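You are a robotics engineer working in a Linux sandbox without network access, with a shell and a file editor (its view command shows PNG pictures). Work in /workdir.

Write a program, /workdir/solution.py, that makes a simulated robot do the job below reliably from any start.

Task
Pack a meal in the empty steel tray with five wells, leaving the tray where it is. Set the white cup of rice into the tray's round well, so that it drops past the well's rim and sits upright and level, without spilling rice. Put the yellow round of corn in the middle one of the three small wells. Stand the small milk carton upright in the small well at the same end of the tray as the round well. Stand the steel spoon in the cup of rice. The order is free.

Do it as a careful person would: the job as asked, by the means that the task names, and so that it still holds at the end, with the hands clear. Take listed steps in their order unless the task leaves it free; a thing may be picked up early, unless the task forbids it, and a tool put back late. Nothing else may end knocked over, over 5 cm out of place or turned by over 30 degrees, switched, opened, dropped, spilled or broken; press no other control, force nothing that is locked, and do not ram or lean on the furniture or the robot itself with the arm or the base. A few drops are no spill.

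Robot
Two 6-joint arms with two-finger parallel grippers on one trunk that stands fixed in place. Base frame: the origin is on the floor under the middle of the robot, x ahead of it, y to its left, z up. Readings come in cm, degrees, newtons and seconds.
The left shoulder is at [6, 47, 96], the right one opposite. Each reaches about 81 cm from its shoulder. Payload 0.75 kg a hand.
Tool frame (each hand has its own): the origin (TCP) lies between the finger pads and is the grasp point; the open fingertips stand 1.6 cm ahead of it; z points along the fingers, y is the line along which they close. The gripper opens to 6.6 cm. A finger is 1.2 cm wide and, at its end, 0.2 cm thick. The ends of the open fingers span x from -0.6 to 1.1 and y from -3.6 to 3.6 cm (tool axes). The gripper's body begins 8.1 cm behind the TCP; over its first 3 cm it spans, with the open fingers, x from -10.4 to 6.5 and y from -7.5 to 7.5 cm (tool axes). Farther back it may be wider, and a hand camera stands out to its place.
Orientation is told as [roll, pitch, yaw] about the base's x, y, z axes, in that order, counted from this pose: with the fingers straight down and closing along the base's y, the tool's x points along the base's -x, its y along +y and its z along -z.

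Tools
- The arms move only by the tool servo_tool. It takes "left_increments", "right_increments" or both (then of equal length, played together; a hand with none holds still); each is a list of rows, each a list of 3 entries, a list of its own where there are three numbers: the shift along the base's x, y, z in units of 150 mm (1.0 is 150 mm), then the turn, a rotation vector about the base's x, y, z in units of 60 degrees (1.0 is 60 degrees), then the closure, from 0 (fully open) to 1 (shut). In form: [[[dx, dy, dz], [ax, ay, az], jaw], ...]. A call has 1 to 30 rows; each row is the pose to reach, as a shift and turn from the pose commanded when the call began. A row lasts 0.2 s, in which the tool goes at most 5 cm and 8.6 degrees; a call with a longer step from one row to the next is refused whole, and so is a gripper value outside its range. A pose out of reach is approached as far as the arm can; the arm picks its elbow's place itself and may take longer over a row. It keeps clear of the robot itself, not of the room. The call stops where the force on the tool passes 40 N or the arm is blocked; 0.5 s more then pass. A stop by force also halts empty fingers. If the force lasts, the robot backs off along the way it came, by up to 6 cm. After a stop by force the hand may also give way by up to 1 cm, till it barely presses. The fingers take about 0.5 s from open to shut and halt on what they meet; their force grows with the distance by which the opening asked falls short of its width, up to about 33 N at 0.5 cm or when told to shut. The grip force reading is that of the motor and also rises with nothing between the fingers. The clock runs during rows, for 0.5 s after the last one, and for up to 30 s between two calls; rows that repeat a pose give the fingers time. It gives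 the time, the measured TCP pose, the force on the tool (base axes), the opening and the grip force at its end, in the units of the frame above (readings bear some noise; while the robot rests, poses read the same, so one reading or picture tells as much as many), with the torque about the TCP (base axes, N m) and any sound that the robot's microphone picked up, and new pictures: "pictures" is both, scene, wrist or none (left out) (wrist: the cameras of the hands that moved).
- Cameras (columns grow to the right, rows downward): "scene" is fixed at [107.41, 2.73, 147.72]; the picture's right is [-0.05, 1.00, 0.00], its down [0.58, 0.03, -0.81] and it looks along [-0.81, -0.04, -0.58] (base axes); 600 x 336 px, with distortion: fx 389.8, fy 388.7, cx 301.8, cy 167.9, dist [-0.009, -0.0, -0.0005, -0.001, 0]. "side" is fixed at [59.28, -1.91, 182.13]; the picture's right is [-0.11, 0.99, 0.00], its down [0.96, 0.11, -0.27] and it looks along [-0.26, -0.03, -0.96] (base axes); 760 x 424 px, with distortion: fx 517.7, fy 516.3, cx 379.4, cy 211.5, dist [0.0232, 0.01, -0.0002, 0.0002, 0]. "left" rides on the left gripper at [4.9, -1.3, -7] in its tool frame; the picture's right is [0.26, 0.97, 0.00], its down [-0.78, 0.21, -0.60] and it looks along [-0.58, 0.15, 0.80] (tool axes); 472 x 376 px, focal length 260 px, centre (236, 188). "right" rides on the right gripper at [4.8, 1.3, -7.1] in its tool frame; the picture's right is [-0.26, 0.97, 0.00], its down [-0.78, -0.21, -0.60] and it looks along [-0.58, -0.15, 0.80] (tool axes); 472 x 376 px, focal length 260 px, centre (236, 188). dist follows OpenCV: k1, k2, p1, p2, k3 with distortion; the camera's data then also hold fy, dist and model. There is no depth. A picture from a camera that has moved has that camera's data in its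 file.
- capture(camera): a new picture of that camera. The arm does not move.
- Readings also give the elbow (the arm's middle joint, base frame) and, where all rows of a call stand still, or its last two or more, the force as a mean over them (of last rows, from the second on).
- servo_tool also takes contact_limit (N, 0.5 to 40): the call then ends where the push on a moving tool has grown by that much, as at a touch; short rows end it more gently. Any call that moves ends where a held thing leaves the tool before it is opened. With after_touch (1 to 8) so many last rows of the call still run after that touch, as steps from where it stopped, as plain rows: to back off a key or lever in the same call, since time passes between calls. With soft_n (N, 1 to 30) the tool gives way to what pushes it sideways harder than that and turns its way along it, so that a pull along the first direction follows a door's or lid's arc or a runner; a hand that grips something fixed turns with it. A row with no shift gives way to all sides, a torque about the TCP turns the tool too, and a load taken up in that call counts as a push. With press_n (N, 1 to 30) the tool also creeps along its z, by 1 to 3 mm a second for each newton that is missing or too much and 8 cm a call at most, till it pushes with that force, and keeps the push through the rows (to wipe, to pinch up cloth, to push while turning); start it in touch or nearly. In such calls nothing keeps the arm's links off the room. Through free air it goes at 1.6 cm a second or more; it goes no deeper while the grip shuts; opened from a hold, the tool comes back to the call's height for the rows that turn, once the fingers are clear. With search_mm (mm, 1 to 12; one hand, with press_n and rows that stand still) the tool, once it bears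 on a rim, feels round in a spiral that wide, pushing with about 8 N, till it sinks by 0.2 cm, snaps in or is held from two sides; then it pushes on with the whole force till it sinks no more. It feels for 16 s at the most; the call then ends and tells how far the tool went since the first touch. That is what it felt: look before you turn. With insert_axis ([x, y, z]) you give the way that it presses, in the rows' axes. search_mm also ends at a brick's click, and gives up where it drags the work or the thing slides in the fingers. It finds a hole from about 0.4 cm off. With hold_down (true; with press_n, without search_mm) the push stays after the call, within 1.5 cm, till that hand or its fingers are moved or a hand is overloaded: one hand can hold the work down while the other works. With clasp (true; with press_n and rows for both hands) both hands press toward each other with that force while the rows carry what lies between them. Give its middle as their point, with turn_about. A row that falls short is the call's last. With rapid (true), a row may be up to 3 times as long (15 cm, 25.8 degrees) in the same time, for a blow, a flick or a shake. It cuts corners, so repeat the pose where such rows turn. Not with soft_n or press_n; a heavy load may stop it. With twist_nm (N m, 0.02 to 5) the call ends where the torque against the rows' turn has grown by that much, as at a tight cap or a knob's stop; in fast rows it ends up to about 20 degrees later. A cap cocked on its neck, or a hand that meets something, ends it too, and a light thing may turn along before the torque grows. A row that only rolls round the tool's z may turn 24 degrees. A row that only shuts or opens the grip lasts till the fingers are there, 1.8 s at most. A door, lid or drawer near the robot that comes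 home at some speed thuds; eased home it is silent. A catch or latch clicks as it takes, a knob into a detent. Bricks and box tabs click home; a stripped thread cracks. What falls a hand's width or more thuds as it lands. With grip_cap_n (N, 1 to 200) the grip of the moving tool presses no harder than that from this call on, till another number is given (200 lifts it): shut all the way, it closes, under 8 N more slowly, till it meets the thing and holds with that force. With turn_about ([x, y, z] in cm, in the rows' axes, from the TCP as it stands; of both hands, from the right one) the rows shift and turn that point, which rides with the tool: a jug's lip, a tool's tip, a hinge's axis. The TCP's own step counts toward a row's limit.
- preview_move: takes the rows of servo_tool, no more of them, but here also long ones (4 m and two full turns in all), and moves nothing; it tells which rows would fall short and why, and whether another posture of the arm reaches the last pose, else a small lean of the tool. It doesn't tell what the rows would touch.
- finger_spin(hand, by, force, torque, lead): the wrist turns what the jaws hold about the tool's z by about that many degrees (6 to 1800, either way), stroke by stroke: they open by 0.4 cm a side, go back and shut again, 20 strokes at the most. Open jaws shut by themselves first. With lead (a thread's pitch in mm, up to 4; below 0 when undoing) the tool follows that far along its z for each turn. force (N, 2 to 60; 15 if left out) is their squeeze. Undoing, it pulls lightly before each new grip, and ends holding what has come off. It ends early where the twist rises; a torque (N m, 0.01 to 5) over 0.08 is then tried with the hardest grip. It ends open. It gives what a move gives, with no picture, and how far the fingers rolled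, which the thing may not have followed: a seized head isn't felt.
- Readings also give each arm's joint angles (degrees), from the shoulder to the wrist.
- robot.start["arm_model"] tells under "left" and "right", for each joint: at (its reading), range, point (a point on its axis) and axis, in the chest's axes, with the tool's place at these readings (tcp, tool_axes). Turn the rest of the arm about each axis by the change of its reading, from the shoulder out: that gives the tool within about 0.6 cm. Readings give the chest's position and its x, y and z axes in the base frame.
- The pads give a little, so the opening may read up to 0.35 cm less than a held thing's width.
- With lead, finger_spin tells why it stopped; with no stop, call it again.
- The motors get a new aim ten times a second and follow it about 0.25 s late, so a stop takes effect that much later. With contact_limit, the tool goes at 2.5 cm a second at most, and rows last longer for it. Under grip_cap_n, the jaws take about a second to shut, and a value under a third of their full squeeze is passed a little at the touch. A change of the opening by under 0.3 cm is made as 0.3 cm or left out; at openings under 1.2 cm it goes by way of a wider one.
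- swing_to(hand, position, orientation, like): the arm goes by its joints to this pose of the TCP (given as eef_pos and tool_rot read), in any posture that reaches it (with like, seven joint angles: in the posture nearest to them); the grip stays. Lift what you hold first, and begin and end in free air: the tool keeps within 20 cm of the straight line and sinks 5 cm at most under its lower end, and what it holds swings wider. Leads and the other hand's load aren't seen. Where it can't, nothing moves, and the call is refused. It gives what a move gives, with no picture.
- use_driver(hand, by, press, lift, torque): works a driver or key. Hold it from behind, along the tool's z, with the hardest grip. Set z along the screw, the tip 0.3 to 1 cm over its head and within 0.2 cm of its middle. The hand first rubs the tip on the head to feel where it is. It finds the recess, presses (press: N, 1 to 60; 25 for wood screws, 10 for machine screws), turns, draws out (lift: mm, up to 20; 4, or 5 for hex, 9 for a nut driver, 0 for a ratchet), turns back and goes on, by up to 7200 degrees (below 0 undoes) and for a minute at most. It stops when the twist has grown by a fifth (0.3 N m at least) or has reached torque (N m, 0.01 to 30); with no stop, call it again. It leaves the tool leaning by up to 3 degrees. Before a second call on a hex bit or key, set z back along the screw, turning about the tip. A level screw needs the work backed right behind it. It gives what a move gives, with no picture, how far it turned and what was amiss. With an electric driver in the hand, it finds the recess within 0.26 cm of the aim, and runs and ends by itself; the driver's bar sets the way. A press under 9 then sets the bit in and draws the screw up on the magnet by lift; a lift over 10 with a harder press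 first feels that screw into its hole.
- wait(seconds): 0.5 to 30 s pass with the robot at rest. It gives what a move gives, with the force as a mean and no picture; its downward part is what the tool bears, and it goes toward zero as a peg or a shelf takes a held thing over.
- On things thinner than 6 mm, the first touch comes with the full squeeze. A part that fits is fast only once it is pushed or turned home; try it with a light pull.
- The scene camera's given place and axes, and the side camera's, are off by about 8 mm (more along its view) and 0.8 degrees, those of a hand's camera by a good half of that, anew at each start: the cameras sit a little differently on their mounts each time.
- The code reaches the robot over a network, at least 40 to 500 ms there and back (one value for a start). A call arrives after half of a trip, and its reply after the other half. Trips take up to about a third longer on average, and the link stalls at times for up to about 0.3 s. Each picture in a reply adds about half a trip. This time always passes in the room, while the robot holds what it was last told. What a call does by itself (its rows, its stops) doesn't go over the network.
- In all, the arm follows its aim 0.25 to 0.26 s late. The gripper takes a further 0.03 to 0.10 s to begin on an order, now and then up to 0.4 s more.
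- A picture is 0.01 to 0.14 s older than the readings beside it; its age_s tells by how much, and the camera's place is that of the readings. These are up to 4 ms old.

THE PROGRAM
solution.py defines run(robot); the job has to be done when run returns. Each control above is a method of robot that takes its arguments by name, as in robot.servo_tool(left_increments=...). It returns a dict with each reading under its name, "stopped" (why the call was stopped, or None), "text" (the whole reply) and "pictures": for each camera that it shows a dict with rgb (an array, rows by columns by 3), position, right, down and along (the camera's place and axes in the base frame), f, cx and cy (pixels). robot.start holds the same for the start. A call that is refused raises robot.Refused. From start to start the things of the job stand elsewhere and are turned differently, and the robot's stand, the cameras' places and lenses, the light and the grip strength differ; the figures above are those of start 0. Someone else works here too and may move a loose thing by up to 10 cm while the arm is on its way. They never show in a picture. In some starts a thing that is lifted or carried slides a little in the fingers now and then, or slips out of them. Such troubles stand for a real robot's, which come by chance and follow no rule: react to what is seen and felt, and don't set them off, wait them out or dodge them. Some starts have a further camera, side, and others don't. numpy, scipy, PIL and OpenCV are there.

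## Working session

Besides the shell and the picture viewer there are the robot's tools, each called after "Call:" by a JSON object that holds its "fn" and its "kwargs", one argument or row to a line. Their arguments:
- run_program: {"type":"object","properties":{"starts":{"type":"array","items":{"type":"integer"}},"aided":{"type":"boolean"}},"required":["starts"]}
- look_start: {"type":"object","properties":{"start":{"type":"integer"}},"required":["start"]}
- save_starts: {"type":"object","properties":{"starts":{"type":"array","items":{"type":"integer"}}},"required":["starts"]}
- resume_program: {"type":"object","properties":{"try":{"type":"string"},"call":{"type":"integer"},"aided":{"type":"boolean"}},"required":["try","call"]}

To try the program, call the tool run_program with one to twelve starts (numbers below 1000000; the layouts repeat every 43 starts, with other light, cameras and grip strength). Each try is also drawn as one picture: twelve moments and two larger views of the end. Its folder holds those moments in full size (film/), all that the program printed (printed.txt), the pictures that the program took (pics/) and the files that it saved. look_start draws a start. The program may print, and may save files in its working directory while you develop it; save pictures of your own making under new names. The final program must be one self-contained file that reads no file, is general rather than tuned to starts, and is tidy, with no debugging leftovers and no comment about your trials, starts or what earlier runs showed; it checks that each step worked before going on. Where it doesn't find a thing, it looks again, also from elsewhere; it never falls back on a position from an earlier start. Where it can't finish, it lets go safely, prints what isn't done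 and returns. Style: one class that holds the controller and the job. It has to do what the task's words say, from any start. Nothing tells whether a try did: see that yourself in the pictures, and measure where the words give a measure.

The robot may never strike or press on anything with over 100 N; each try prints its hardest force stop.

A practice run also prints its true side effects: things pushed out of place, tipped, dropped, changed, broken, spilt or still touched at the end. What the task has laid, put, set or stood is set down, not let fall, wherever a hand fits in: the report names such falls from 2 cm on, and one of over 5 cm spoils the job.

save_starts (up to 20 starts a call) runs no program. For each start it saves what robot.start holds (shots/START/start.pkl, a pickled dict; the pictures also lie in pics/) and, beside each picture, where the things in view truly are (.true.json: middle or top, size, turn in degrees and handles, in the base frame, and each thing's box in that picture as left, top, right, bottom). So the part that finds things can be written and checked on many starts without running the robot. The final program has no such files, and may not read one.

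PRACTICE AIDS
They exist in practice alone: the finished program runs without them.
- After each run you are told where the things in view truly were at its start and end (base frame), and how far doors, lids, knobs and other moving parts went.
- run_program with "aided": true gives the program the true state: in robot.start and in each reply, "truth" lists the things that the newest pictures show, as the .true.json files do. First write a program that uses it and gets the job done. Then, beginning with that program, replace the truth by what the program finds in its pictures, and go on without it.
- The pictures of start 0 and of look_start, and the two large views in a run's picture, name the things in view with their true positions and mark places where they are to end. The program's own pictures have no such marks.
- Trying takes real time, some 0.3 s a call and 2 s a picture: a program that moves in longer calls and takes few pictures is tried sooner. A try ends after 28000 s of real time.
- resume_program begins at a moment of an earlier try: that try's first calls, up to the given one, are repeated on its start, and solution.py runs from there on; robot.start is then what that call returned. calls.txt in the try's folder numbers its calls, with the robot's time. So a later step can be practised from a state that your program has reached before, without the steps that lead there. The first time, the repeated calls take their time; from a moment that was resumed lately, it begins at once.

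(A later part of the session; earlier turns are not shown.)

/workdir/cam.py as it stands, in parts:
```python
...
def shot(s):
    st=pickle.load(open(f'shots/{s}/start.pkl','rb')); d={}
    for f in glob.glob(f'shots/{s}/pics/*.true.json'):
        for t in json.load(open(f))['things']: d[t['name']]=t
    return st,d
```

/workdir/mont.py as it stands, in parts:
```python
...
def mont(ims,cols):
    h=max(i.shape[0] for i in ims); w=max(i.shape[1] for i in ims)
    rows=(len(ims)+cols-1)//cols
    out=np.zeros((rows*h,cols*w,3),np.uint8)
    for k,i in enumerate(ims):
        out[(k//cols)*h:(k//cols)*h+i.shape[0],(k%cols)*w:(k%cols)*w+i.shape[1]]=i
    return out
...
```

View /workdir/v/a.png

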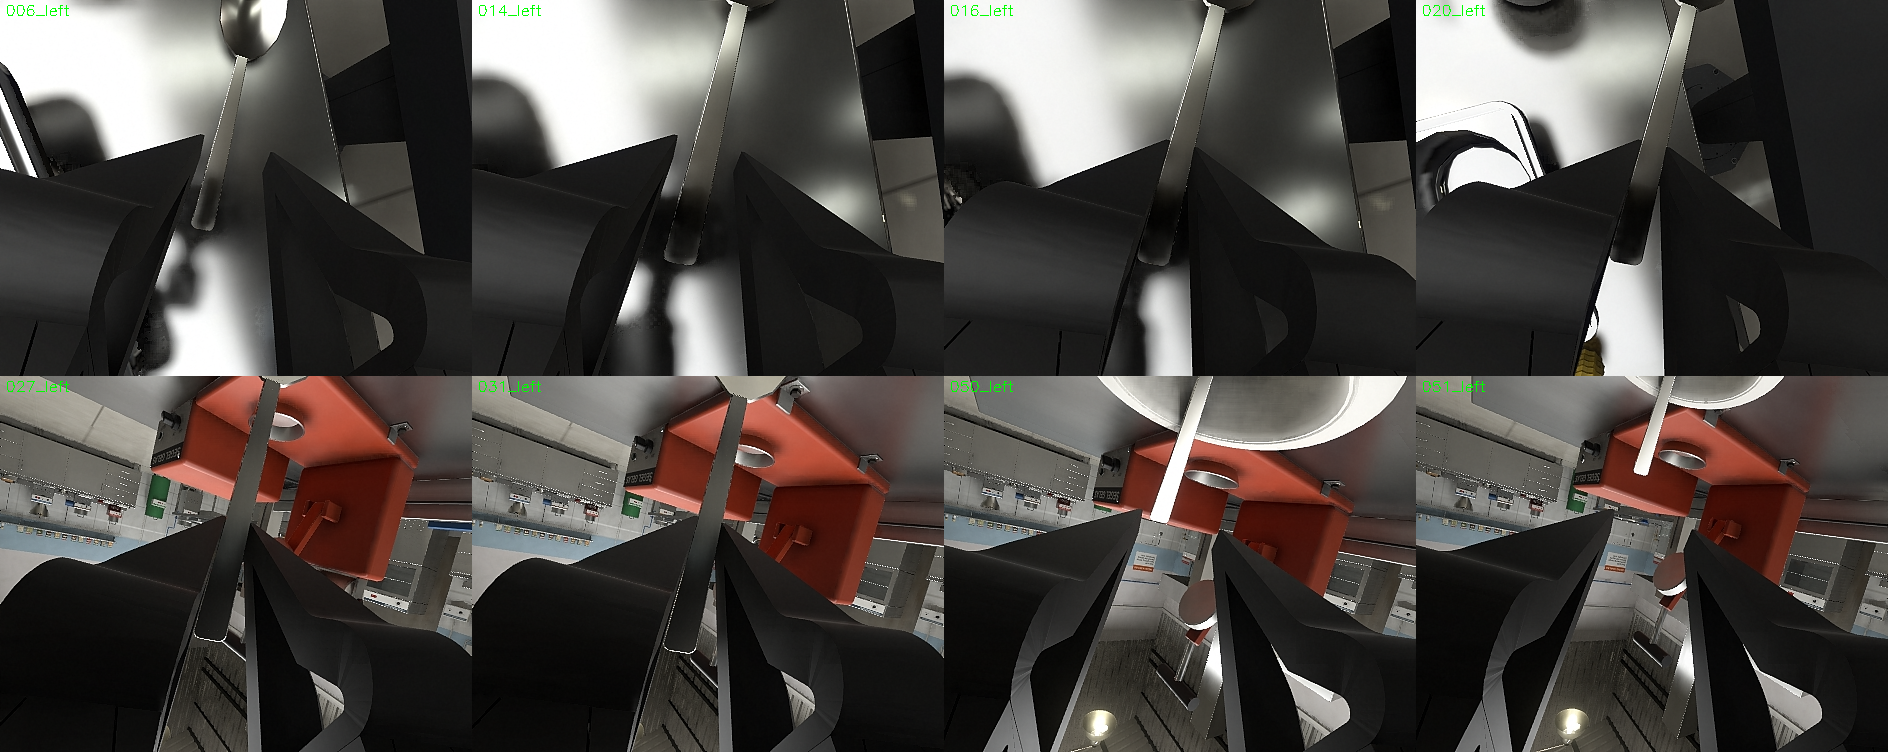

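```bash
cd /workdir; ls -la; cat lib.py
```

```text
total 140
drwxr-xr-x  8 agent agent  4096 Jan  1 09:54 .
drwxr-xr-x 22 root  root   4096 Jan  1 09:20 ..
drwxr-xr-x  2 agent agent  4096 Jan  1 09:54 __pycache__
-rw-r--r--  1 agent agent  1177 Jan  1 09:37 cam.py
-rw-r--r--  1 agent agent   822 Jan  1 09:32 crops.py
-rw-r--r--  1 agent agent 22114 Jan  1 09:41 err.pkl
-rw-r--r--  1 agent agent  4052 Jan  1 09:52 fit.py
-rw-r--r--  1 agent agent  5775 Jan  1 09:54 lib.py
-rw-r--r--  1 agent agent   384 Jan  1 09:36 m2.py
-rw-r--r--  1 agent agent   662 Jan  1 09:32 mont.py
-rw-r--r--  1 agent agent  3425 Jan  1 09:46 mount.pkl
drwxr-xr-x  2 agent agent  4096 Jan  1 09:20 pics
drwxr-xr-x  9 agent agent  4096 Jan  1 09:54 runs
drwxr-xr-x 35 agent agent  4096 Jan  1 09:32 shots
-rw-r--r--  1 agent agent   215 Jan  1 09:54 show.sh
-rw-r--r--  1 agent agent   137 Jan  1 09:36 sil.py
-rw-r--r--  1 agent agent  1785 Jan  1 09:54 solution.py
drwxr-xr-x  3 agent agent  4096 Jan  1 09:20 start0
-rw-r--r--  1 agent agent   585 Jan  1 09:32 summ.py
-rw-r--r--  1 agent agent   655 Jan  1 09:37 t1.py
-rw-r--r--  1 agent agent  1102 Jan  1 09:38 t2.py
-rw-r--r--  1 agent agent  1330 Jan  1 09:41 t3.py
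-rw-r--r--  1 agent agent  1359 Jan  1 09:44 t4.py
-rw-r--r--  1 agent agent  2334 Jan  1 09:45 t5.py
-rw-r--r--  1 agent agent  2300 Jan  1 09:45 t6.py
-rw-r--r--  1 agent agent  1239 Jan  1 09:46 t7.py
-rw-r--r--  1 agent agent   392 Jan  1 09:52 t8.py
-rw-r--r--  1 agent agent  1932 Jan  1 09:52 t9.py
drwxr-xr-x  2 agent agent  4096 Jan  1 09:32 v
"""Development helpers (kinematics + motion) for experiments."""
import numpy as np, pickle
from scipy.spatial.transform import Rotation as Rot
R0=np.diag([-1.,1,-1])
def rv(v): return Rot.from_rotvec(np.asarray(v,float)).as_matrix()
def logm(R): return Rot.from_matrix(R).as_rotvec()
def rpy2R(r): return Rot.from_euler('xyz',r,degrees=True).as_matrix()@R0
def R2rpy(R): return Rot.from_matrix(R@R0).as_euler('xyz',degrees=True)
def Rz(a): return rv([0,0,np.radians(a)])
def Ry(a): return rv([0,np.radians(a),0])
def Rx(a): return rv([np.radians(a),0,0])
def tool(az,tilt,roll=0): 
    """fingers lean by tilt toward azimuth az; roll about the tool z"""
    return Rz(az)@Ry(-tilt)@R0@Rz(roll)
SH={'left':np.array([6,47,96.]),'right':np.array([6,-47,96.])}
def azim(h,p): return np.degrees(np.arctan2(p[1]-SH[h][1],p[0]-SH[h][0]))
class Dev:
    def __init__(s,robot):
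        s.r=robot; s.last=robot.start; s.log=[]; s.jaw={'left':0,'right':0}
        s.cmd={h:s.pose(h) for h in SH}; s.truth={}
        s.note(robot.start,'start')
    def note(s,rep,tag=''):
        s.last=rep
        for t in rep.get('truth') or []: s.truth[t['name']]=t
        d=dict(rep); d['tag']=tag; d['cmd']={h:(c[0].copy(),c[1].copy()) for h,c in s.cmd.items()}; s.log.append(d)
        return rep
    def pose(s,h): return np.array(s.last[h+'_eef_pos'],float),rpy2R(s.last[h+'_tool_rot'])
    def save(s): pickle.dump(s.log,open('log.pkl','wb'))
    def go(s,h,p,R=None,jaw=None,step=3.5,astep=6.5,hold=1,tag='',**kw):
        p0,Rc=s.cmd[h]; p=np.asarray(p,float); R=Rc if R is None else R
        d=p-p0; w=np.degrees(logm(R@Rc.T))
        if jaw is not None: s.jaw[h]=jaw
        n=int(max(1,np.ceil(np.linalg.norm(d)/step),np.ceil(np.linalg.norm(w)/astep)))
        if n>28:
            s.go(h,p0+d/2,rv(np.radians(w/2))@Rc,step=step,astep=astep,hold=0); return s.go(h,p,R,step=step,astep=astep,hold=hold,tag=tag,**kw)
        rows=[[list(d*k/n/15),list(w*k/n/60),s.jaw[h]] for k in list(range(1,n+1))+[n]*hold]
        rep=s.r.servo_tool(**{h+'_increments':rows},**kw)
        s.cmd[h]=(p,R); s.note(rep,tag)
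        pm,Rm=s.pose(h)
        print(tag,h,'t',rep['t'],'cmd',np.round(p,2),'err',np.round(pm-p,2),np.round(np.degrees(logm(Rm@R.T)),1),'F',rep[h+'_force'],'w',rep[h+'_grip_width'],rep[h+'_grasp_force'],'q',rep[h+'_joint angles'],rep['stopped'] or '')
        if rep['stopped']: print(rep['text'])
        return rep
    def cap(s,c,tag=''): return s.note(s.r.capture(camera=c),tag)
    def thing(s,key):
        t=[t for n,t in s.truth.items() if key in n][0]
        return np.array(t.get('centre',t.get('top')),float),t.get('yaw')

SG={'left':-1,'right':1}
L1,L2,L3,EL=30.59,30.0,20.0,78.69
CT=np.array([[0,0,1.],[0,1,0],[-1,0,0]])
def fk(h,q):
    s=SG[h]; q0,q1,_,q3,q4,q5,q6=q
    A=Rz(s*q0); e=SH[h]+A@Ry(q1-EL)@[L1,0,0]; B=A@Ry(q1+q3-90); w=e+B@[L2,0,0]
    R=B@Rx(s*q4)@Ry(q5)@Rx(s*q6)@CT
    return w+L3*R[:,2],R,e,w
def ik(h,p,R):
    s=SG[h]; w=np.asarray(p)-L3*R[:,2]-SH[h]; D=np.linalg.norm(w)
    if D>L1+L2-0.01: return None
    az=np.degrees(np.arctan2(w[1],w[0])); el=np.degrees(np.arcsin(w[2]/D))
    a=np.degrees(np.arccos((L1**2+D**2-L2**2)/(2*L1*D))); bend=180-np.degrees(np.arccos((L1**2+L2**2-D**2)/(2*L1*L2)))
    q1=EL-el-a; q3=bend+90-EL
    M=(Rz(az)@Ry(q1+q3-90)).T@R@CT.T
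    q4,q5,q6=Rot.from_matrix(M).as_euler('XYX',degrees=True)
    return np.array([s*az,q1,0,q3,s*q4,q5,s*q6])
def reach_ok(h,p,R,slack=1.0):
    q=ik(h,p,R)
    return q is not None and np.linalg.norm(np.asarray(p)-L3*R[:,2]-SH[h])<L1+L2-slack and q[5]<122 and abs(q[4])<120 and abs(q[6])<170 and q[1]<67
CAL={1:{'left':[0.65,-0.54,0,0.31,-0.96,-0.7,1.67],'right':[1.08,-0.89,0,1.14,-1.28,-1.96,0.22]},
 11:{'left':[1.24,-0.48,0,0.59,-2.43,-0.94,-0.65],'right':[0.82,-0.39,0,0.56,-1.38,-0.78,0.16]},
 9:{'left':[-1.31,1.29,0,-1.59,1.41,3.35,-2.47],'right':[0.05,0.05,0,0.17,-1.32,0.77,-1.33]}}
TIP=np.array([0.37,0,1.55])
class Dev2(Dev):
    def __init__(s,robot):
        s.full=robot.start; super().__init__(robot)
        s.cal=CAL[{44.8:1,36.4:11,40.2:9}[s.thing('rice')[0][0]]]
    def note(s,rep,tag=''):
        if 't' in rep: s.full=rep
        super().note(rep,tag); s.last=s.full; return rep
    def true(s,h):
        p,R=s.pose(h); q=np.array(s.last[h+'_joint angles']); p0,Ra,_,_=fk(h,q); p1,Rb,_,_=fk(h,q+s.cal[h])
        return p+p1-p0,Rb@Ra.T@R
    def to(s,h,p,R=None,n=1,tol=0.15,pictures='none',tag='',**kw):
        """bring the true TCP to p"""
        if R is None: R=s.aim
        s.aim=R
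        for k in range(n):
            pt,Rt=s.true(h); pc,Rc=s.cmd[h]
            if k and np.linalg.norm(p-pt)<tol: break
            rep=s.go(h,pc+p-pt,R@Rt.T@Rc,tag=tag,**kw)
            pt,Rt=s.true(h); print('      true err',np.round(pt-p,2),np.round(np.degrees(logm(Rt@R.T)),1))
            if rep['stopped']: break
        if pictures!='none': s.cap(h,tag)
    def show(s,key):
        t=[t for n,t in s.truth.items() if key in n][0]; print('   >>',key,t['centre'],'yaw',t['yaw'],'tilt',t['tilt'],t['foot_top_z'])
def jaw(w): return float(np.clip(1-w/6.6,0,1))
def unit(a): return np.array([np.cos(np.radians(a)),np.sin(np.radians(a)),0])
UP=np.array([0,0,1.])
def joint_to(d,h,p,R,tag='j'):
    pc,Rc=d.cmd[h]; qa=ik(h,pc,Rc); qb=ik(h,p,R); print('joint',np.round(qa),np.round(qb))
    n=int(np.abs(qb-qa).max()/4)+2; path=[fk(h,qa+(qb-qa)*s)[:2] for s in np.linspace(0,1,n+1)[1:]]
    for i in range(0,n,28):
        pc,Rc=d.cmd[h]
        rows=[[list((a-pc)/15),list(np.degrees(logm(B@Rc.T))/60),d.jaw[h]] for a,B in path[i:i+28]]
        rep=d.r.servo_tool(**{h+'_increments':rows}); d.cmd[h]=path[i:i+28][-1]; d.note(rep,tag)
        if rep['stopped']: print(rep['text'])
    d.aim=R; print('   at',rep[h+'_joint angles'],np.round(d.true(h)[0]-p,2))
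```

```bash
cd /workdir; cat cam.py; cat fit.py; cat t5.py; cat t7.py; cat m2.py; cat show.sh; cat summ.py
```

```text
import numpy as np,cv2,pickle,json,glob
from lib import *
class Cam:
    def __init__(s,p):
        s.rgb=p['rgb']; s.c=np.array(p['position'],float); R=np.array([p['right'],p['down'],p['along']],float)
        u,_,v=np.linalg.svd(R); s.R=u@v
        s.f=np.array([p['f'],p.get('fy',p['f'])]); s.pp=np.array([p['cx'],p['cy']]); s.d=np.array(p.get('dist',[0]*5),float)
    def proj(s,P):
        X=(np.asarray(P,float)-s.c)@s.R.T; z=np.maximum(X[...,2],1e-3); x=X[...,0]/z; y=X[...,1]/z
        r2=np.minimum(x*x+y*y,4); k1,k2,p1,p2,k3=s.d; g=1+r2*(k1+r2*(k2+r2*k3))
        return np.stack([x*g+2*p1*x*y+p2*(r2+2*x*x),y*g+p1*(r2+2*y*y)+2*p2*x*y],-1)*s.f+s.pp
    def rect(s,c,yaw,z,w,h,res):
        u,v=np.meshgrid(np.arange(-w,w,res),np.arange(h,-h,-res)); a=np.radians(yaw)
        P=np.stack([c[0]+u*np.cos(a)-v*np.sin(a),c[1]+u*np.sin(a)+v*np.cos(a),0*u+z],-1)
        q=s.proj(P).astype(np.float32)
        return cv2.remap(s.rgb,q[...,0],q[...,1],cv2.INTER_CUBIC)
def shot(s):
    st=pickle.load(open(f'shots/{s}/start.pkl','rb')); d={}
    for f in glob.glob(f'shots/{s}/pics/*.true.json'):
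        for t in json.load(open(f))['things']: d[t['name']]=t
    return st,d
from cam import *
from scipy.ndimage import map_coordinates
import copy
def rrect(cx,cy,w,h,r,z,step=0.5):
    """points and outward normals of a rounded rectangle"""
    P=[];N=[]
    for k,(sx,sy) in enumerate([(1,1),(-1,1),(-1,-1),(1,-1)]):
        c=np.array([cx+sx*(w/2-r),cy+sy*(h/2-r)]); n=max(1,int(r*1.57/step))
        for a in (k+(np.arange(n)+.5)/n)*np.pi/2:
            d=np.array([np.cos(a),np.sin(a)]); P.append(c+r*d);N.append(d)
        a=(k+1)*np.pi/2; d=np.array([np.cos(a),np.sin(a)]); t=np.array([-d[1],d[0]]); L=(w if k%2==0 else h)-2*r; n=int(L/step)
        for s in (np.arange(n)+.5)/max(n,1)*L: P.append(c+r*d+s*t);N.append(d)
    P=np.array(P);N=np.array(N)
    return np.c_[P,np.full(len(P),z)],np.c_[-N[:,1],N[:,0],0*N[:,0]]
def traymodel(z=4.3,outer=True):
    parts=[rrect(-5.4,0,8.6,8.6,1.7,z),rrect(-5.4,9.3,8.6,8.8,1.7,z),rrect(-5.4,-9.3,8.6,8.8,1.7,z),rrect(4.6,-8.6,10.1,10.1,5.05,z),rrect(4.6,5.4,10.2,16.6,1.7,z)]
    if outer: parts.append(rrect(0,0,21.6,29.6,1.8,4.5))
    return np.vstack([p[0] for p in parts]),np.vstack([p[1] for p in parts])
def grads(rgb,sig=0.8):
    g=np.sqrt(rgb.astype(np.float32).mean(2)/255+0.02); g=cv2.GaussianBlur(g,(0,0),sig)
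    return cv2.Sobel(g,cv2.CV_32F,1,0)/8,cv2.Sobel(g,cv2.CV_32F,0,1)/8
def moved(cam,x,about):
    c=copy.copy(cam); D=rv(np.radians(x[3:6])); c.c=about+D@(cam.c-about)+x[:3]; c.R=cam.R@D.T; return c
def samp(im,q): return cv2.remap(im,q[...,0].astype(np.float32),q[...,1].astype(np.float32),cv2.INTER_LINEAR)
def refine(cam,P,T,about,x0,sig,mask=None,widths=(6,4,3,2,1.5,1,1,1),tau=0.02):
    gx,gy=grads(cam.rgb); x=np.array(x0,float); sig=np.array(sig,float)
    for w in widths:
      for it in range(3):
        c=moved(cam,x,about); q=c.proj(P); t=c.proj(P+0.01*T)-q; t/=np.linalg.norm(t,axis=1,keepdims=True)+1e-9; n=np.c_[t[:,1],-t[:,0]]
        s=np.linspace(-2.5*w,2.5*w,max(15,int(10*w))); Q=q[:,None]+s[None,:,None]*n[:,None]
        a,b=samp(gx,Q),samp(gy,Q); r=np.maximum(np.abs(a*n[:,:1]+b*n[:,1:])-np.abs(a*t[:,:1]+b*t[:,1:]),0)
        e=r*r/(r+2*tau)/tau
        if mask is not None: e*=samp(mask,Q)
        W=e*np.exp(-s**2/(2*w*w)); m=W.sum(1)/np.exp(-s**2/(2*w*w)).sum(); d=(W*s).sum(1)/(W.sum(1)+1e-9); wt=m/(m+0.5)
        J=np.stack([((moved(cam,x+1e-3*np.eye(6)[k],about).proj(P)-q)*n).sum(1)/1e-3 for k in range(6)],1)
        H=J.T@(J*wt[:,None])/w**2/3+np.diag(1/sig**2); x=x+1.3*np.linalg.solve(H,J.T@(wt*d)/w**2/3-x/sig**2)
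    return x,wt.mean()
def place(P,c,yaw): return P@Rz(yaw).T+np.array([c[0],c[1],85.])
def draw(cam,P,sc=2,im=None,col=(0,255,0)):
    if im is None: im=cv2.resize(cam.rgb[:,:,::-1],None,fx=sc,fy=sc,interpolation=cv2.INTER_CUBIC)
    for u,v in (cam.proj(P)+0.5)*sc-0.5:
        if abs(u)<5000 and abs(v)<5000: cv2.circle(im,(int(round(u)),int(round(v))),1,col,-1)
    return im
def fingermask(cam):
    g=cv2.GaussianBlur(cam.rgb.max(2),(0,0),1)
    m=(g<45).astype(np.uint8); m=cv2.morphologyEx(m,cv2.MORPH_OPEN,np.ones((9,9),np.uint8)); n,l=cv2.connectedComponents(m)
    k=[x for x in (l[-5,-5],l[-5,70],l[-70,5],l[-120,-5]) if x]; return 1-cv2.dilate(np.isin(l,k).astype(np.uint8),np.ones((9,9),np.uint8)).astype(np.float32)
def circle(r,z,n=48):
    a=np.arange(n)*2*np.pi/n; return np.c_[r*np.cos(a),r*np.sin(a),z+0*a],np.c_[-np.sin(a),np.cos(a),0*a]
def calcams(run,s,h):
    """calibrated wrist cameras of a run"""
    log=pickle.load(open(f'runs/{run}/log.pkl','rb')); _,MX=pickle.load(open('mount.pkl','rb')); out=[]; truth={}
    for r in log:
        if 't' in r: last=r
        for t in r['truth']: truth[t['name']]=t
        if h in r['pictures']:
            cam=Cam(r['pictures'][h]); p=np.array(last[h+'_eef_pos']); R=rpy2R(last[h+'_tool_rot']); q=np.array(last[h+'_joint angles'])
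            cam.c=R.T@(cam.c-p); cam.R=cam.R@R; cam=moved(cam,MX[2*s+(h=='right')],cam.c)
            p0,Ra,_,_=fk(h,q); p1,Rb,_,_=fk(h,q+CAL[s][h]); p=p+p1-p0; R=Rb@Ra.T@R
            cam.c=p+R@cam.c; cam.R=cam.R@R.T; out.append((r['tag'],cam,dict(truth),p,R,last[h+'_grip_width']))
    return out
from fit import *
from mont import mont
from scipy.optimize import least_squares
def fmodel(m,half=3.3):
    x1,x2,dy,z0,bx,by,cx,cy,th=m; P=[];T=[]
    for sg in (-1,1):
        for a,b,n in (([x1,half+dy,z0],[x2,half+dy,z0],6),([x1,half+dy,z0],[x1+3*bx,half+dy+3*by,z0-3],10),([x2,half+dy+th,z0],[x2+3*cx,half+dy+th+3*cy,z0-3],10)):
            a=np.array(a)*[1,sg,1];b=np.array(b)*[1,sg,1]
            for s in (np.arange(n)+1)/(n+1): P.append(a+s*(b-a));T.append((b-a)/np.linalg.norm(b-a))
    return np.array(P),np.array(T)
def toolcam(st,h,pic=None):
    cam=Cam(pic or st['pictures'][h]); p=np.array(st[h+'_eef_pos']); R=rpy2R(st[h+'_tool_rot'])
    cam.c=R.T@(cam.c-p); cam.R=cam.R@R; return cam
if __name__=='__main__':
  m=np.array([-0.1,1.1,0,1.6,-0.43,0.04,0.19,0.47,0.1]); m0=m.copy()
  cams=[toolcam(shot(s)[0],h) for s in range(33) for h in ('left','right')]
  for rnd in range(3):
    P,T=fmodel(m); obs=[];X=[]
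    for cam in cams:
        best=None
        for x0 in ([0,0],[.5,0],[-.5,0],[0,.5],[0,-.5]):
            x,q=refine(cam,P,T,cam.c,np.r_[x0,0,0,0,0],[.4,.4,.4,.3,.3,.3],widths=(8,5,3,2,1.5),tau=0.05)
            if best is None or q>best[1]: best=(x,q)
        x=best[0]; c=moved(cam,x,cam.c); gx,gy=grads(cam.rgb); q=c.proj(P); t=c.proj(P+.01*T)-q; t/=np.linalg.norm(t,axis=1)[:,None]; n=np.c_[t[:,1],-t[:,0]]
        s=np.linspace(-6,6,61); Q=q[:,None]+s[None,:,None]*n[:,None]; r=np.abs(samp(gx,Q)*n[:,:1]+samp(gy,Q)*n[:,1:]); k=r.argmax(1)
        obs.append((q+s[k][:,None]*n,n,r.max(1)>0.03)); X.append(x)
    def res(v):
        P,_=fmodel(v[:9]); out=[(v[:9]-m0)/0.3]
        for i,cam in enumerate(cams):
            x=v[9+6*i:15+6*i]; q,n,ok=obs[i]; e=((moved(cam,x,cam.c).proj(P)-q)*n).sum(1)*ok; out+=[np.tanh(e/1.5)*1.5/0.7,x/.3]
        return np.concatenate(out)
    from scipy.sparse import lil_matrix
    S=lil_matrix((9+len(cams)*58,9+6*len(cams))); S[:,:9]=1
    for i in range(len(cams)): S[9+58*i:9+58*(i+1),9+6*i:15+6*i]=1
    o=least_squares(res,np.r_[m,np.ravel(X)],jac_sparsity=S,max_nfev=15); m=o.x[:9]; X=o.x[9:].reshape(-1,6)
    print(np.round(m,3),np.sqrt(np.mean(o.fun**2)),np.round(X[0::2].mean(0),2),np.round(X[1::2].mean(0),2),np.round(X.std(0),2))
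  P,T=fmodel(m)
  cv2.imwrite('v/a.png',mont([draw(moved(cams[i],X[i],cams[i].c),P,2)[150:550] for i in (0,1,10,11)],2))
from fit import *
from scipy.optimize import least_squares
E=pickle.load(open('err.pkl','rb')); m,MX=pickle.load(open('mount.pkl','rb'))
IDX=[0,1,3,4,5,6]
for run in sorted({e[0] for e in E}):
  for k,h in enumerate(('left','right')):
    es=[e for e in E if e[0]==run and e[1]==h]; mx=MX[2*int(run.split('start')[1])+k]; c0=np.array([4.8,-1.28 if h=='left' else 1.29,-7.1])
    def res(v,pr=True):
        out=[]
        for _,_,x,qual,q,p,R in es:
            dq=np.zeros(7); dq[IDX]=v[:6]; p0,R0_,_,_=fk(h,q); p1,R1,_,_=fk(h,q+dq)
            D=R1@R0_.T; Rt=D@R; pt=p+p1-p0
            mr=mx[3:]+v[6:9]; mt=mx[:3]+np.cross(np.radians(v[6:9]),c0-[.4,0,1.5])+v[9:12]
            Dc=Rt@rv(np.radians(mr))@R.T; cc=pt+Rt@(c0+mt)
            pe=cc-Dc@R@c0-p      # equivalent shift about the TCP
            A=Rz(azim(h,p)).T
            out+=[A@(pe-x[:3])/0.12,A@(np.degrees(logm(Dc))-x[3:])/0.35]
        if not pr: return np.array(out).reshape(-1,6)*[.12,.12,.12,.35,.35,.35]
        return np.concatenate(out+[v[:6]/[1,1,1,2,2,2],v[6:9]/.4,v[9:]/.05])
    o=least_squares(res,np.zeros(12),loss='soft_l1'); r=res(o.x,False)
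    print(run,h,np.round(o.x,2),'\n   rms',np.round(np.sqrt((r**2).mean(0)),2),'max',np.round(np.abs(r).max(0),2))
import sys,cv2,glob,os
from mont import mont
out=sys.argv[1]; cols=int(sys.argv[2]); sc=float(sys.argv[3]); ims=[]
for f in sys.argv[4:]:
    im=cv2.imread(f)
    if sc!=1: im=cv2.resize(im,None,fx=sc,fy=sc,interpolation=cv2.INTER_CUBIC if sc>1 else cv2.INTER_AREA)
    cv2.putText(im,os.path.basename(f)[:-4],(5,15),0,0.5,(0,255,0),1); ims.append(im)
cv2.imwrite(out,mont(ims,cols))
R=$(ls -d runs/* | tail -1); [ -n "$1" ] && R=$1; sed -e 's/ q \[[^]]*\]//' -e 's/cmd \[[^]]*\] err \[[^]]*\] \[[^]]*\]//' -e 's/ \(right\|left\) t / /' $R/out.txt | sed -z 's/ *\n      true err/ E/g' | cut -c1-130
import json,glob,pickle,os,sys
for s in sorted(int(x) for x in os.listdir('shots')):
    d={}
    for f in glob.glob(f'shots/{s}/pics/*.true.json'):
        for t in json.load(open(f))['things']: d[t['name']]=t
    st=pickle.load(open(f'shots/{s}/start.pkl','rb'))
    print(s, list(st['pictures']), st['chest position'], st['left_eef_pos'],st['right_eef_pos'], st['pictures']['scene']['position'], st['pictures']['scene']['rgb'].shape)
    for n,t in sorted(d.items()):
        print('    ',n,t.get('centre',t.get('top')),t.get('size'),t.get('yaw'),t.get('tilt'),t.get('foot_top_z'))
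```

```bash
cd /workdir; cat mont.py; python - <<'E'
from cam import *
import pickle
m,MX=pickle.load(open('mount.pkl','rb')); print(m)
for s in range(33):
    st,d=shot(s)
    def g(k):
        t=[t for n,t in d.items() if k in n]
        if not t: return '-'
        t=t[0]; c=t.get('centre',t.get('top')); return f"{c[0]:.0f},{c[1]:.0f}"+(f"/{t['yaw']:.0f}" if t.get('yaw') is not None else '')
    if s==0:
        for n,t in d.items(): print(n,t)
    print(s,'T',g('tray'),'cup',g('rice'),'corn',g('corn'),'cart',g('carton'),'sp',g('spoon'),'| sc',np.round(st['pictures']['scene']['position']),st['pictures']['scene']['rgb'].shape[:2],'side',np.round(st['pictures']['side']['position']))
E
```

```text
import sys,cv2,numpy as np,pickle
def mont(ims,cols):
    h=max(i.shape[0] for i in ims); w=max(i.shape[1] for i in ims)
    rows=(len(ims)+cols-1)//cols
    out=np.zeros((rows*h,cols*w,3),np.uint8)
    for k,i in enumerate(ims):
        out[(k//cols)*h:(k//cols)*h+i.shape[0],(k%cols)*w:(k%cols)*w+i.shape[1]]=i
    return out
if __name__=='__main__':
    cam=sys.argv[1]; ss=[int(x) for x in sys.argv[3:]]
    ims=[]
    for s in ss:
        st=pickle.load(open(f'shots/{s}/start.pkl','rb'))
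        im=st['pictures'][cam]['rgb'][:,:,::-1].copy()
        cv2.putText(im,str(s),(5,20),0,0.7,(0,255,0),2); ims.append(im)
    cv2.imwrite(sys.argv[2],mont(ims,3))
[-0.11020022  0.83875097 -0.0133073   1.55639776 -0.36209676  0.0985388
  0.20191472  0.43319627  0.25181451]
rice measuring cup {'name': 'rice measuring cup', 'centre': [43.6, -23.5, 88.5], 'size': [9.0, 9.0, 7.0], 'yaw': -164.0, 'tilt': 0, 'foot_top_z': [85.0, 92.0]}
left meal tray round well {'name': 'left meal tray round well', 'top': [50.5, -4.6, 85.3], 'size': [9.2, 9.2], 'yaw': -90.0}
corn round {'name': 'corn round', 'centre': [56.6, 24.4, 86.8], 'size': [4.9, 4.7, 3.6], 'yaw': 75.0, 'tilt': 0, 'foot_top_z': [85.0, 88.6], 'box': [238, 240, 267, 273]}
left meal tray middle small well {'name': 'left meal tray middle small well', 'top': [59.1, 5.4, 85.3], 'size': [7.6, 7.6], 'yaw': -90.0}
small plain milk carton {'name': 'small plain milk carton', 'centre': [35.4, 11.8, 89.7], 'size': [4.0, 3.2, 9.5], 'yaw': 94.0, 'tilt': 0, 'foot_top_z': [85.0, 94.5], 'box': [190, 113, 233, 177]}
left meal tray corner well {'name': 'left meal tray corner well', 'top': [49.8, 5.4, 85.3], 'size': [7.6, 7.8], 'yaw': -90.0}
tasting spoon {'name': 'tasting spoon', 'centre': [32.8, -7.6, 85.2], 'size': [15.2, 3.6, 0.8], 'yaw': -113.0, 'tilt': 3, 'foot_top_z': [84.5, 86.0], 'box': [0, 2, 123, 101]}
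counter cloth {'name': 'counter cloth', 'centre': [39.4, 31.8, 85.1], 'corners': [[29.3, 38.0, 85.1], [29.5, 26.1, 85.1], [49.5, 25.9, 85.1], [49.4, 37.8, 85.1]], 'top_z': 85.8, 'own_corners': [[49.5, 25.9, 85.1], [49.4, 26.1, 85.3], [29.4, 26.4, 85.2], [29.5, 26.1, 85.1]], 'lies_open': 0.52, 'box': [274, 118, 411, 240]}
steel meal tray {'name': 'steel meal tray', 'centre': [59.1, 0.0, 87.3], 'size': [21.6, 29.6, 4.6], 'yaw': -90.0, 'tilt': 0, 'foot_top_z': [85.0, 89.6], 'box': [28, 177, 189, 307]}
0 T 50,-5/-90 cup 44,-24/-164 corn 57,24/75 cart 35,12/94 sp 33,-8/-113 | sc [107.   3. 148.] (336, 600) side [ 59.  -2. 182.]
1 T 41,0/-90 cup 45,-18/87 corn 47,26/110 cart 38,23/-126 sp 32,-0/90 | sc [ 90.   3. 159.] (336, 600) side [ 52.   3. 216.]
2 T 61,-11/3 cup 44,-34/-169 corn 48,19/162 cart 40,7/158 sp 38,-12/-94 | sc [ 22. -71. 149.] (336, 600) side [ 49.  -7. 184.]
3 T 53,10/-174 cup 43,-34/-156 corn 40,19/89 cart 34,16/-164 sp 32,3/79 | sc [117.  49. 175.] (336, 600) side [ 55. -25. 185.]
4 T 46,-11/-90 cup 43,-26/-173 corn 51,12/68 cart 32,-0/147 sp 37,-12/90 | sc [ 71.  47. 142.] (336, 600) side [ 32. -11. 179.]
5 T 51,-16/-90 cup 50,-42/178 corn 50,11/69 cart 43,9/-12 sp 38,-11/-57 | sc [ 34.  65. 172.] (336, 600) side [ 48. -12. 198.]
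6 T 64,-7/-31 cup 49,-27/173 corn 53,26/23 cart 40,21/-4 sp 37,-1/96 | sc [ 53.  49. 169.] (336, 600) side [ 38.  -9. 186.]
7 T 50,-2/-94 cup 36,-29/108 corn 44,26/-18 cart 37,8/112 sp 35,-14/72 | sc [170.  -6. 192.] (336, 600) side [ 47.  15. 186.]
8 T 54,-16/-61 cup 37,-34/33 corn 51,20/-170 cart 34,8/37 sp 33,-10/91 | sc [ 97.   9. 157.] (336, 600) side [ 52. -24. 183.]
9 T 50,0/-90 cup 40,-17/-172 corn 48,22/179 cart 35,18/-156 sp 35,-2/-119 | sc [ 94.  11. 160.] (336, 600) side [ 61.  -2. 217.]
10 T 70,-13/80 cup 38,-37/154 corn 55,14/-76 cart 37,4/-66 sp 35,-12/-85 | sc [105.  26. 144.] (336, 600) side [ 22. -26. 183.]
11 T 40,-5/-90 cup 36,-24/-100 corn 42,18/104 cart 35,16/28 sp 36,-14/176 | sc [ 77. -46. 149.] (336, 600) side [ 57.  -2. 213.]
12 T 48,0/-90 cup 48,-17/-91 corn 54,22/-52 cart 43,20/5 sp 38,-0/90 | sc [114. -59. 164.] (336, 600) side [ 71.  -3. 175.]
13 T 49,-6/-102 cup 42,-34/-122 corn 40,20/-94 cart 32,14/-126 sp 35,-18/58 | sc [ 65.  39. 164.] (336, 600) side [ 21.  33. 210.]
14 T 46,-5/-90 cup 38,-25/37 corn 51,30/59 cart 34,17/13 sp 32,-7/-70 | sc [ 91.  35. 155.] (336, 600) side [ 58.  -5. 184.]
15 T 60,-22/-60 cup 40,-39/-143 corn 47,14/-9 cart 40,4/-148 sp 37,-9/-83 | sc [ 91.  -7. 167.] (336, 600) side [ 53. -15. 219.]
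16 T 50,-10/-90 cup 46,-29/-96 corn 43,14/-47 cart 40,4/46 sp 35,-17/113 | sc [ 92. -12. 160.] (336, 600) side [ 34. -22. 178.]
17 T 62,-8/85 cup 53,-31/-177 corn 42,18/20 cart 34,11/5 sp 33,-20/93 | sc [111.  -4. 152.] (336, 600) side [ 45.  20. 178.]
18 T 48,-8/-114 cup 59,-30/7 corn 49,14/118 cart 39,12/170 sp 32,-11/-92 | sc [123.  -8. 151.] (336, 600) side [ 54. -39. 197.]
19 T 54,15/173 cup 34,-18/-164 corn 38,32/-87 cart 32,14/104 sp 32,-3/98 | sc [ 83. -58. 199.] (336, 600) side [ 65.  -6. 223.]
20 T 64,4/70 cup 40,-21/-80 corn 42,29/130 cart 31,21/-105 sp 32,5/90 | sc [ 91. -38. 160.] (336, 600) side [ 38.  25. 186.]
21 T 57,-3/13 cup 38,-31/78 corn 37,27/-134 cart 31,17/-10 sp 31,4/-92 | sc [ 55. -75. 145.] (336, 600) side [ 61.   9. 185.]
22 T 54,-6/179 cup 45,-39/-62 corn 57,9/25 cart 46,6/110 sp 37,-8/112 | sc [118. -14. 159.] (336, 600) side [ 52. -13. 196.]
23 T 46,-10/-90 cup 57,-24/81 corn 44,21/-40 cart 35,-0/116 sp 32,-19/86 | sc [111.  -6. 146.] (336, 600) side [ 47. -13. 185.]
24 T 64,-13/-8 cup 40,-28/174 corn 50,21/-65 cart 40,16/-59 sp 40,-11/75 | sc [ 93. -22. 166.] (336, 600) side [ 35.  10. 185.]
25 T 50,-19/-101 cup 46,-40/9 corn 52,10/144 cart 36,-2/117 sp 32,-23/105 | sc [110.  27. 163.] (336, 600) side [ 36.  35. 191.]
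26 T 51,-9/-91 cup 46,-25/95 corn 45,21/-168 cart 37,8/-21 sp 33,-6/76 | sc [ 92. -45. 146.] (336, 600) side [ 53.  25. 176.]
27 T 42,6/-93 cup 47,-14/-108 corn 43,27/145 cart 31,19/-7 sp 31,-0/90 | sc [ 84.  18. 164.] (336, 600) side [ 67. -20. 210.]
28 T 53,-4/-90 cup 58,-22/-5 corn 54,18/-175 cart 43,16/162 sp 38,-10/-83 | sc [ 59.  46. 163.] (336, 600) side [ 67.  -6. 194.]
29 T 53,17/-179 cup 39,-20/-175 corn 50,30/-82 cart 39,21/90 sp 32,1/-76 | sc [110.   8. 154.] (336, 600) side [ 30.  17. 224.]
30 T 61,15/98 cup 44,-19/-156 corn 35,28/-29 cart 32,19/159 sp 32,3/-93 | sc [ 98. -13. 164.] (336, 600) side [ 56.  26. 183.]
31 T 45,-4/-107 cup 51,-29/145 corn 41,20/131 cart 32,13/106 sp 33,-4/-94 | sc [118. -16. 160.] (336, 600) side [ 40. -14. 200.]
32 T 60,-11/-2 cup 40,-28/-18 corn 53,19/11 cart 39,9/24 sp 34,-11/-74 | sc [ 56.  38. 168.] (336, 600) side [ 75.  -3. 213.]
```

```bash
cd /workdir; python - <<'E'
from cam import *
from mont import mont
ims=[]
for s in (0,1,2,3,4,5):
    st,d=shot(s)
    im=st['pictures']['side']['rgb'][:,:,::-1].copy(); ims.append(cv2.resize(im,(640,int(640*im.shape[0]/im.shape[1]))))
    im=st['pictures']['scene']['rgb'][:,:,::-1].copy(); ims.append(cv2.resize(im,(640,int(640*im.shape[0]/im.shape[1]))))
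cv2.imwrite('v/a.png',mont(ims[:8],2))
E
```

```text
(no output)
```

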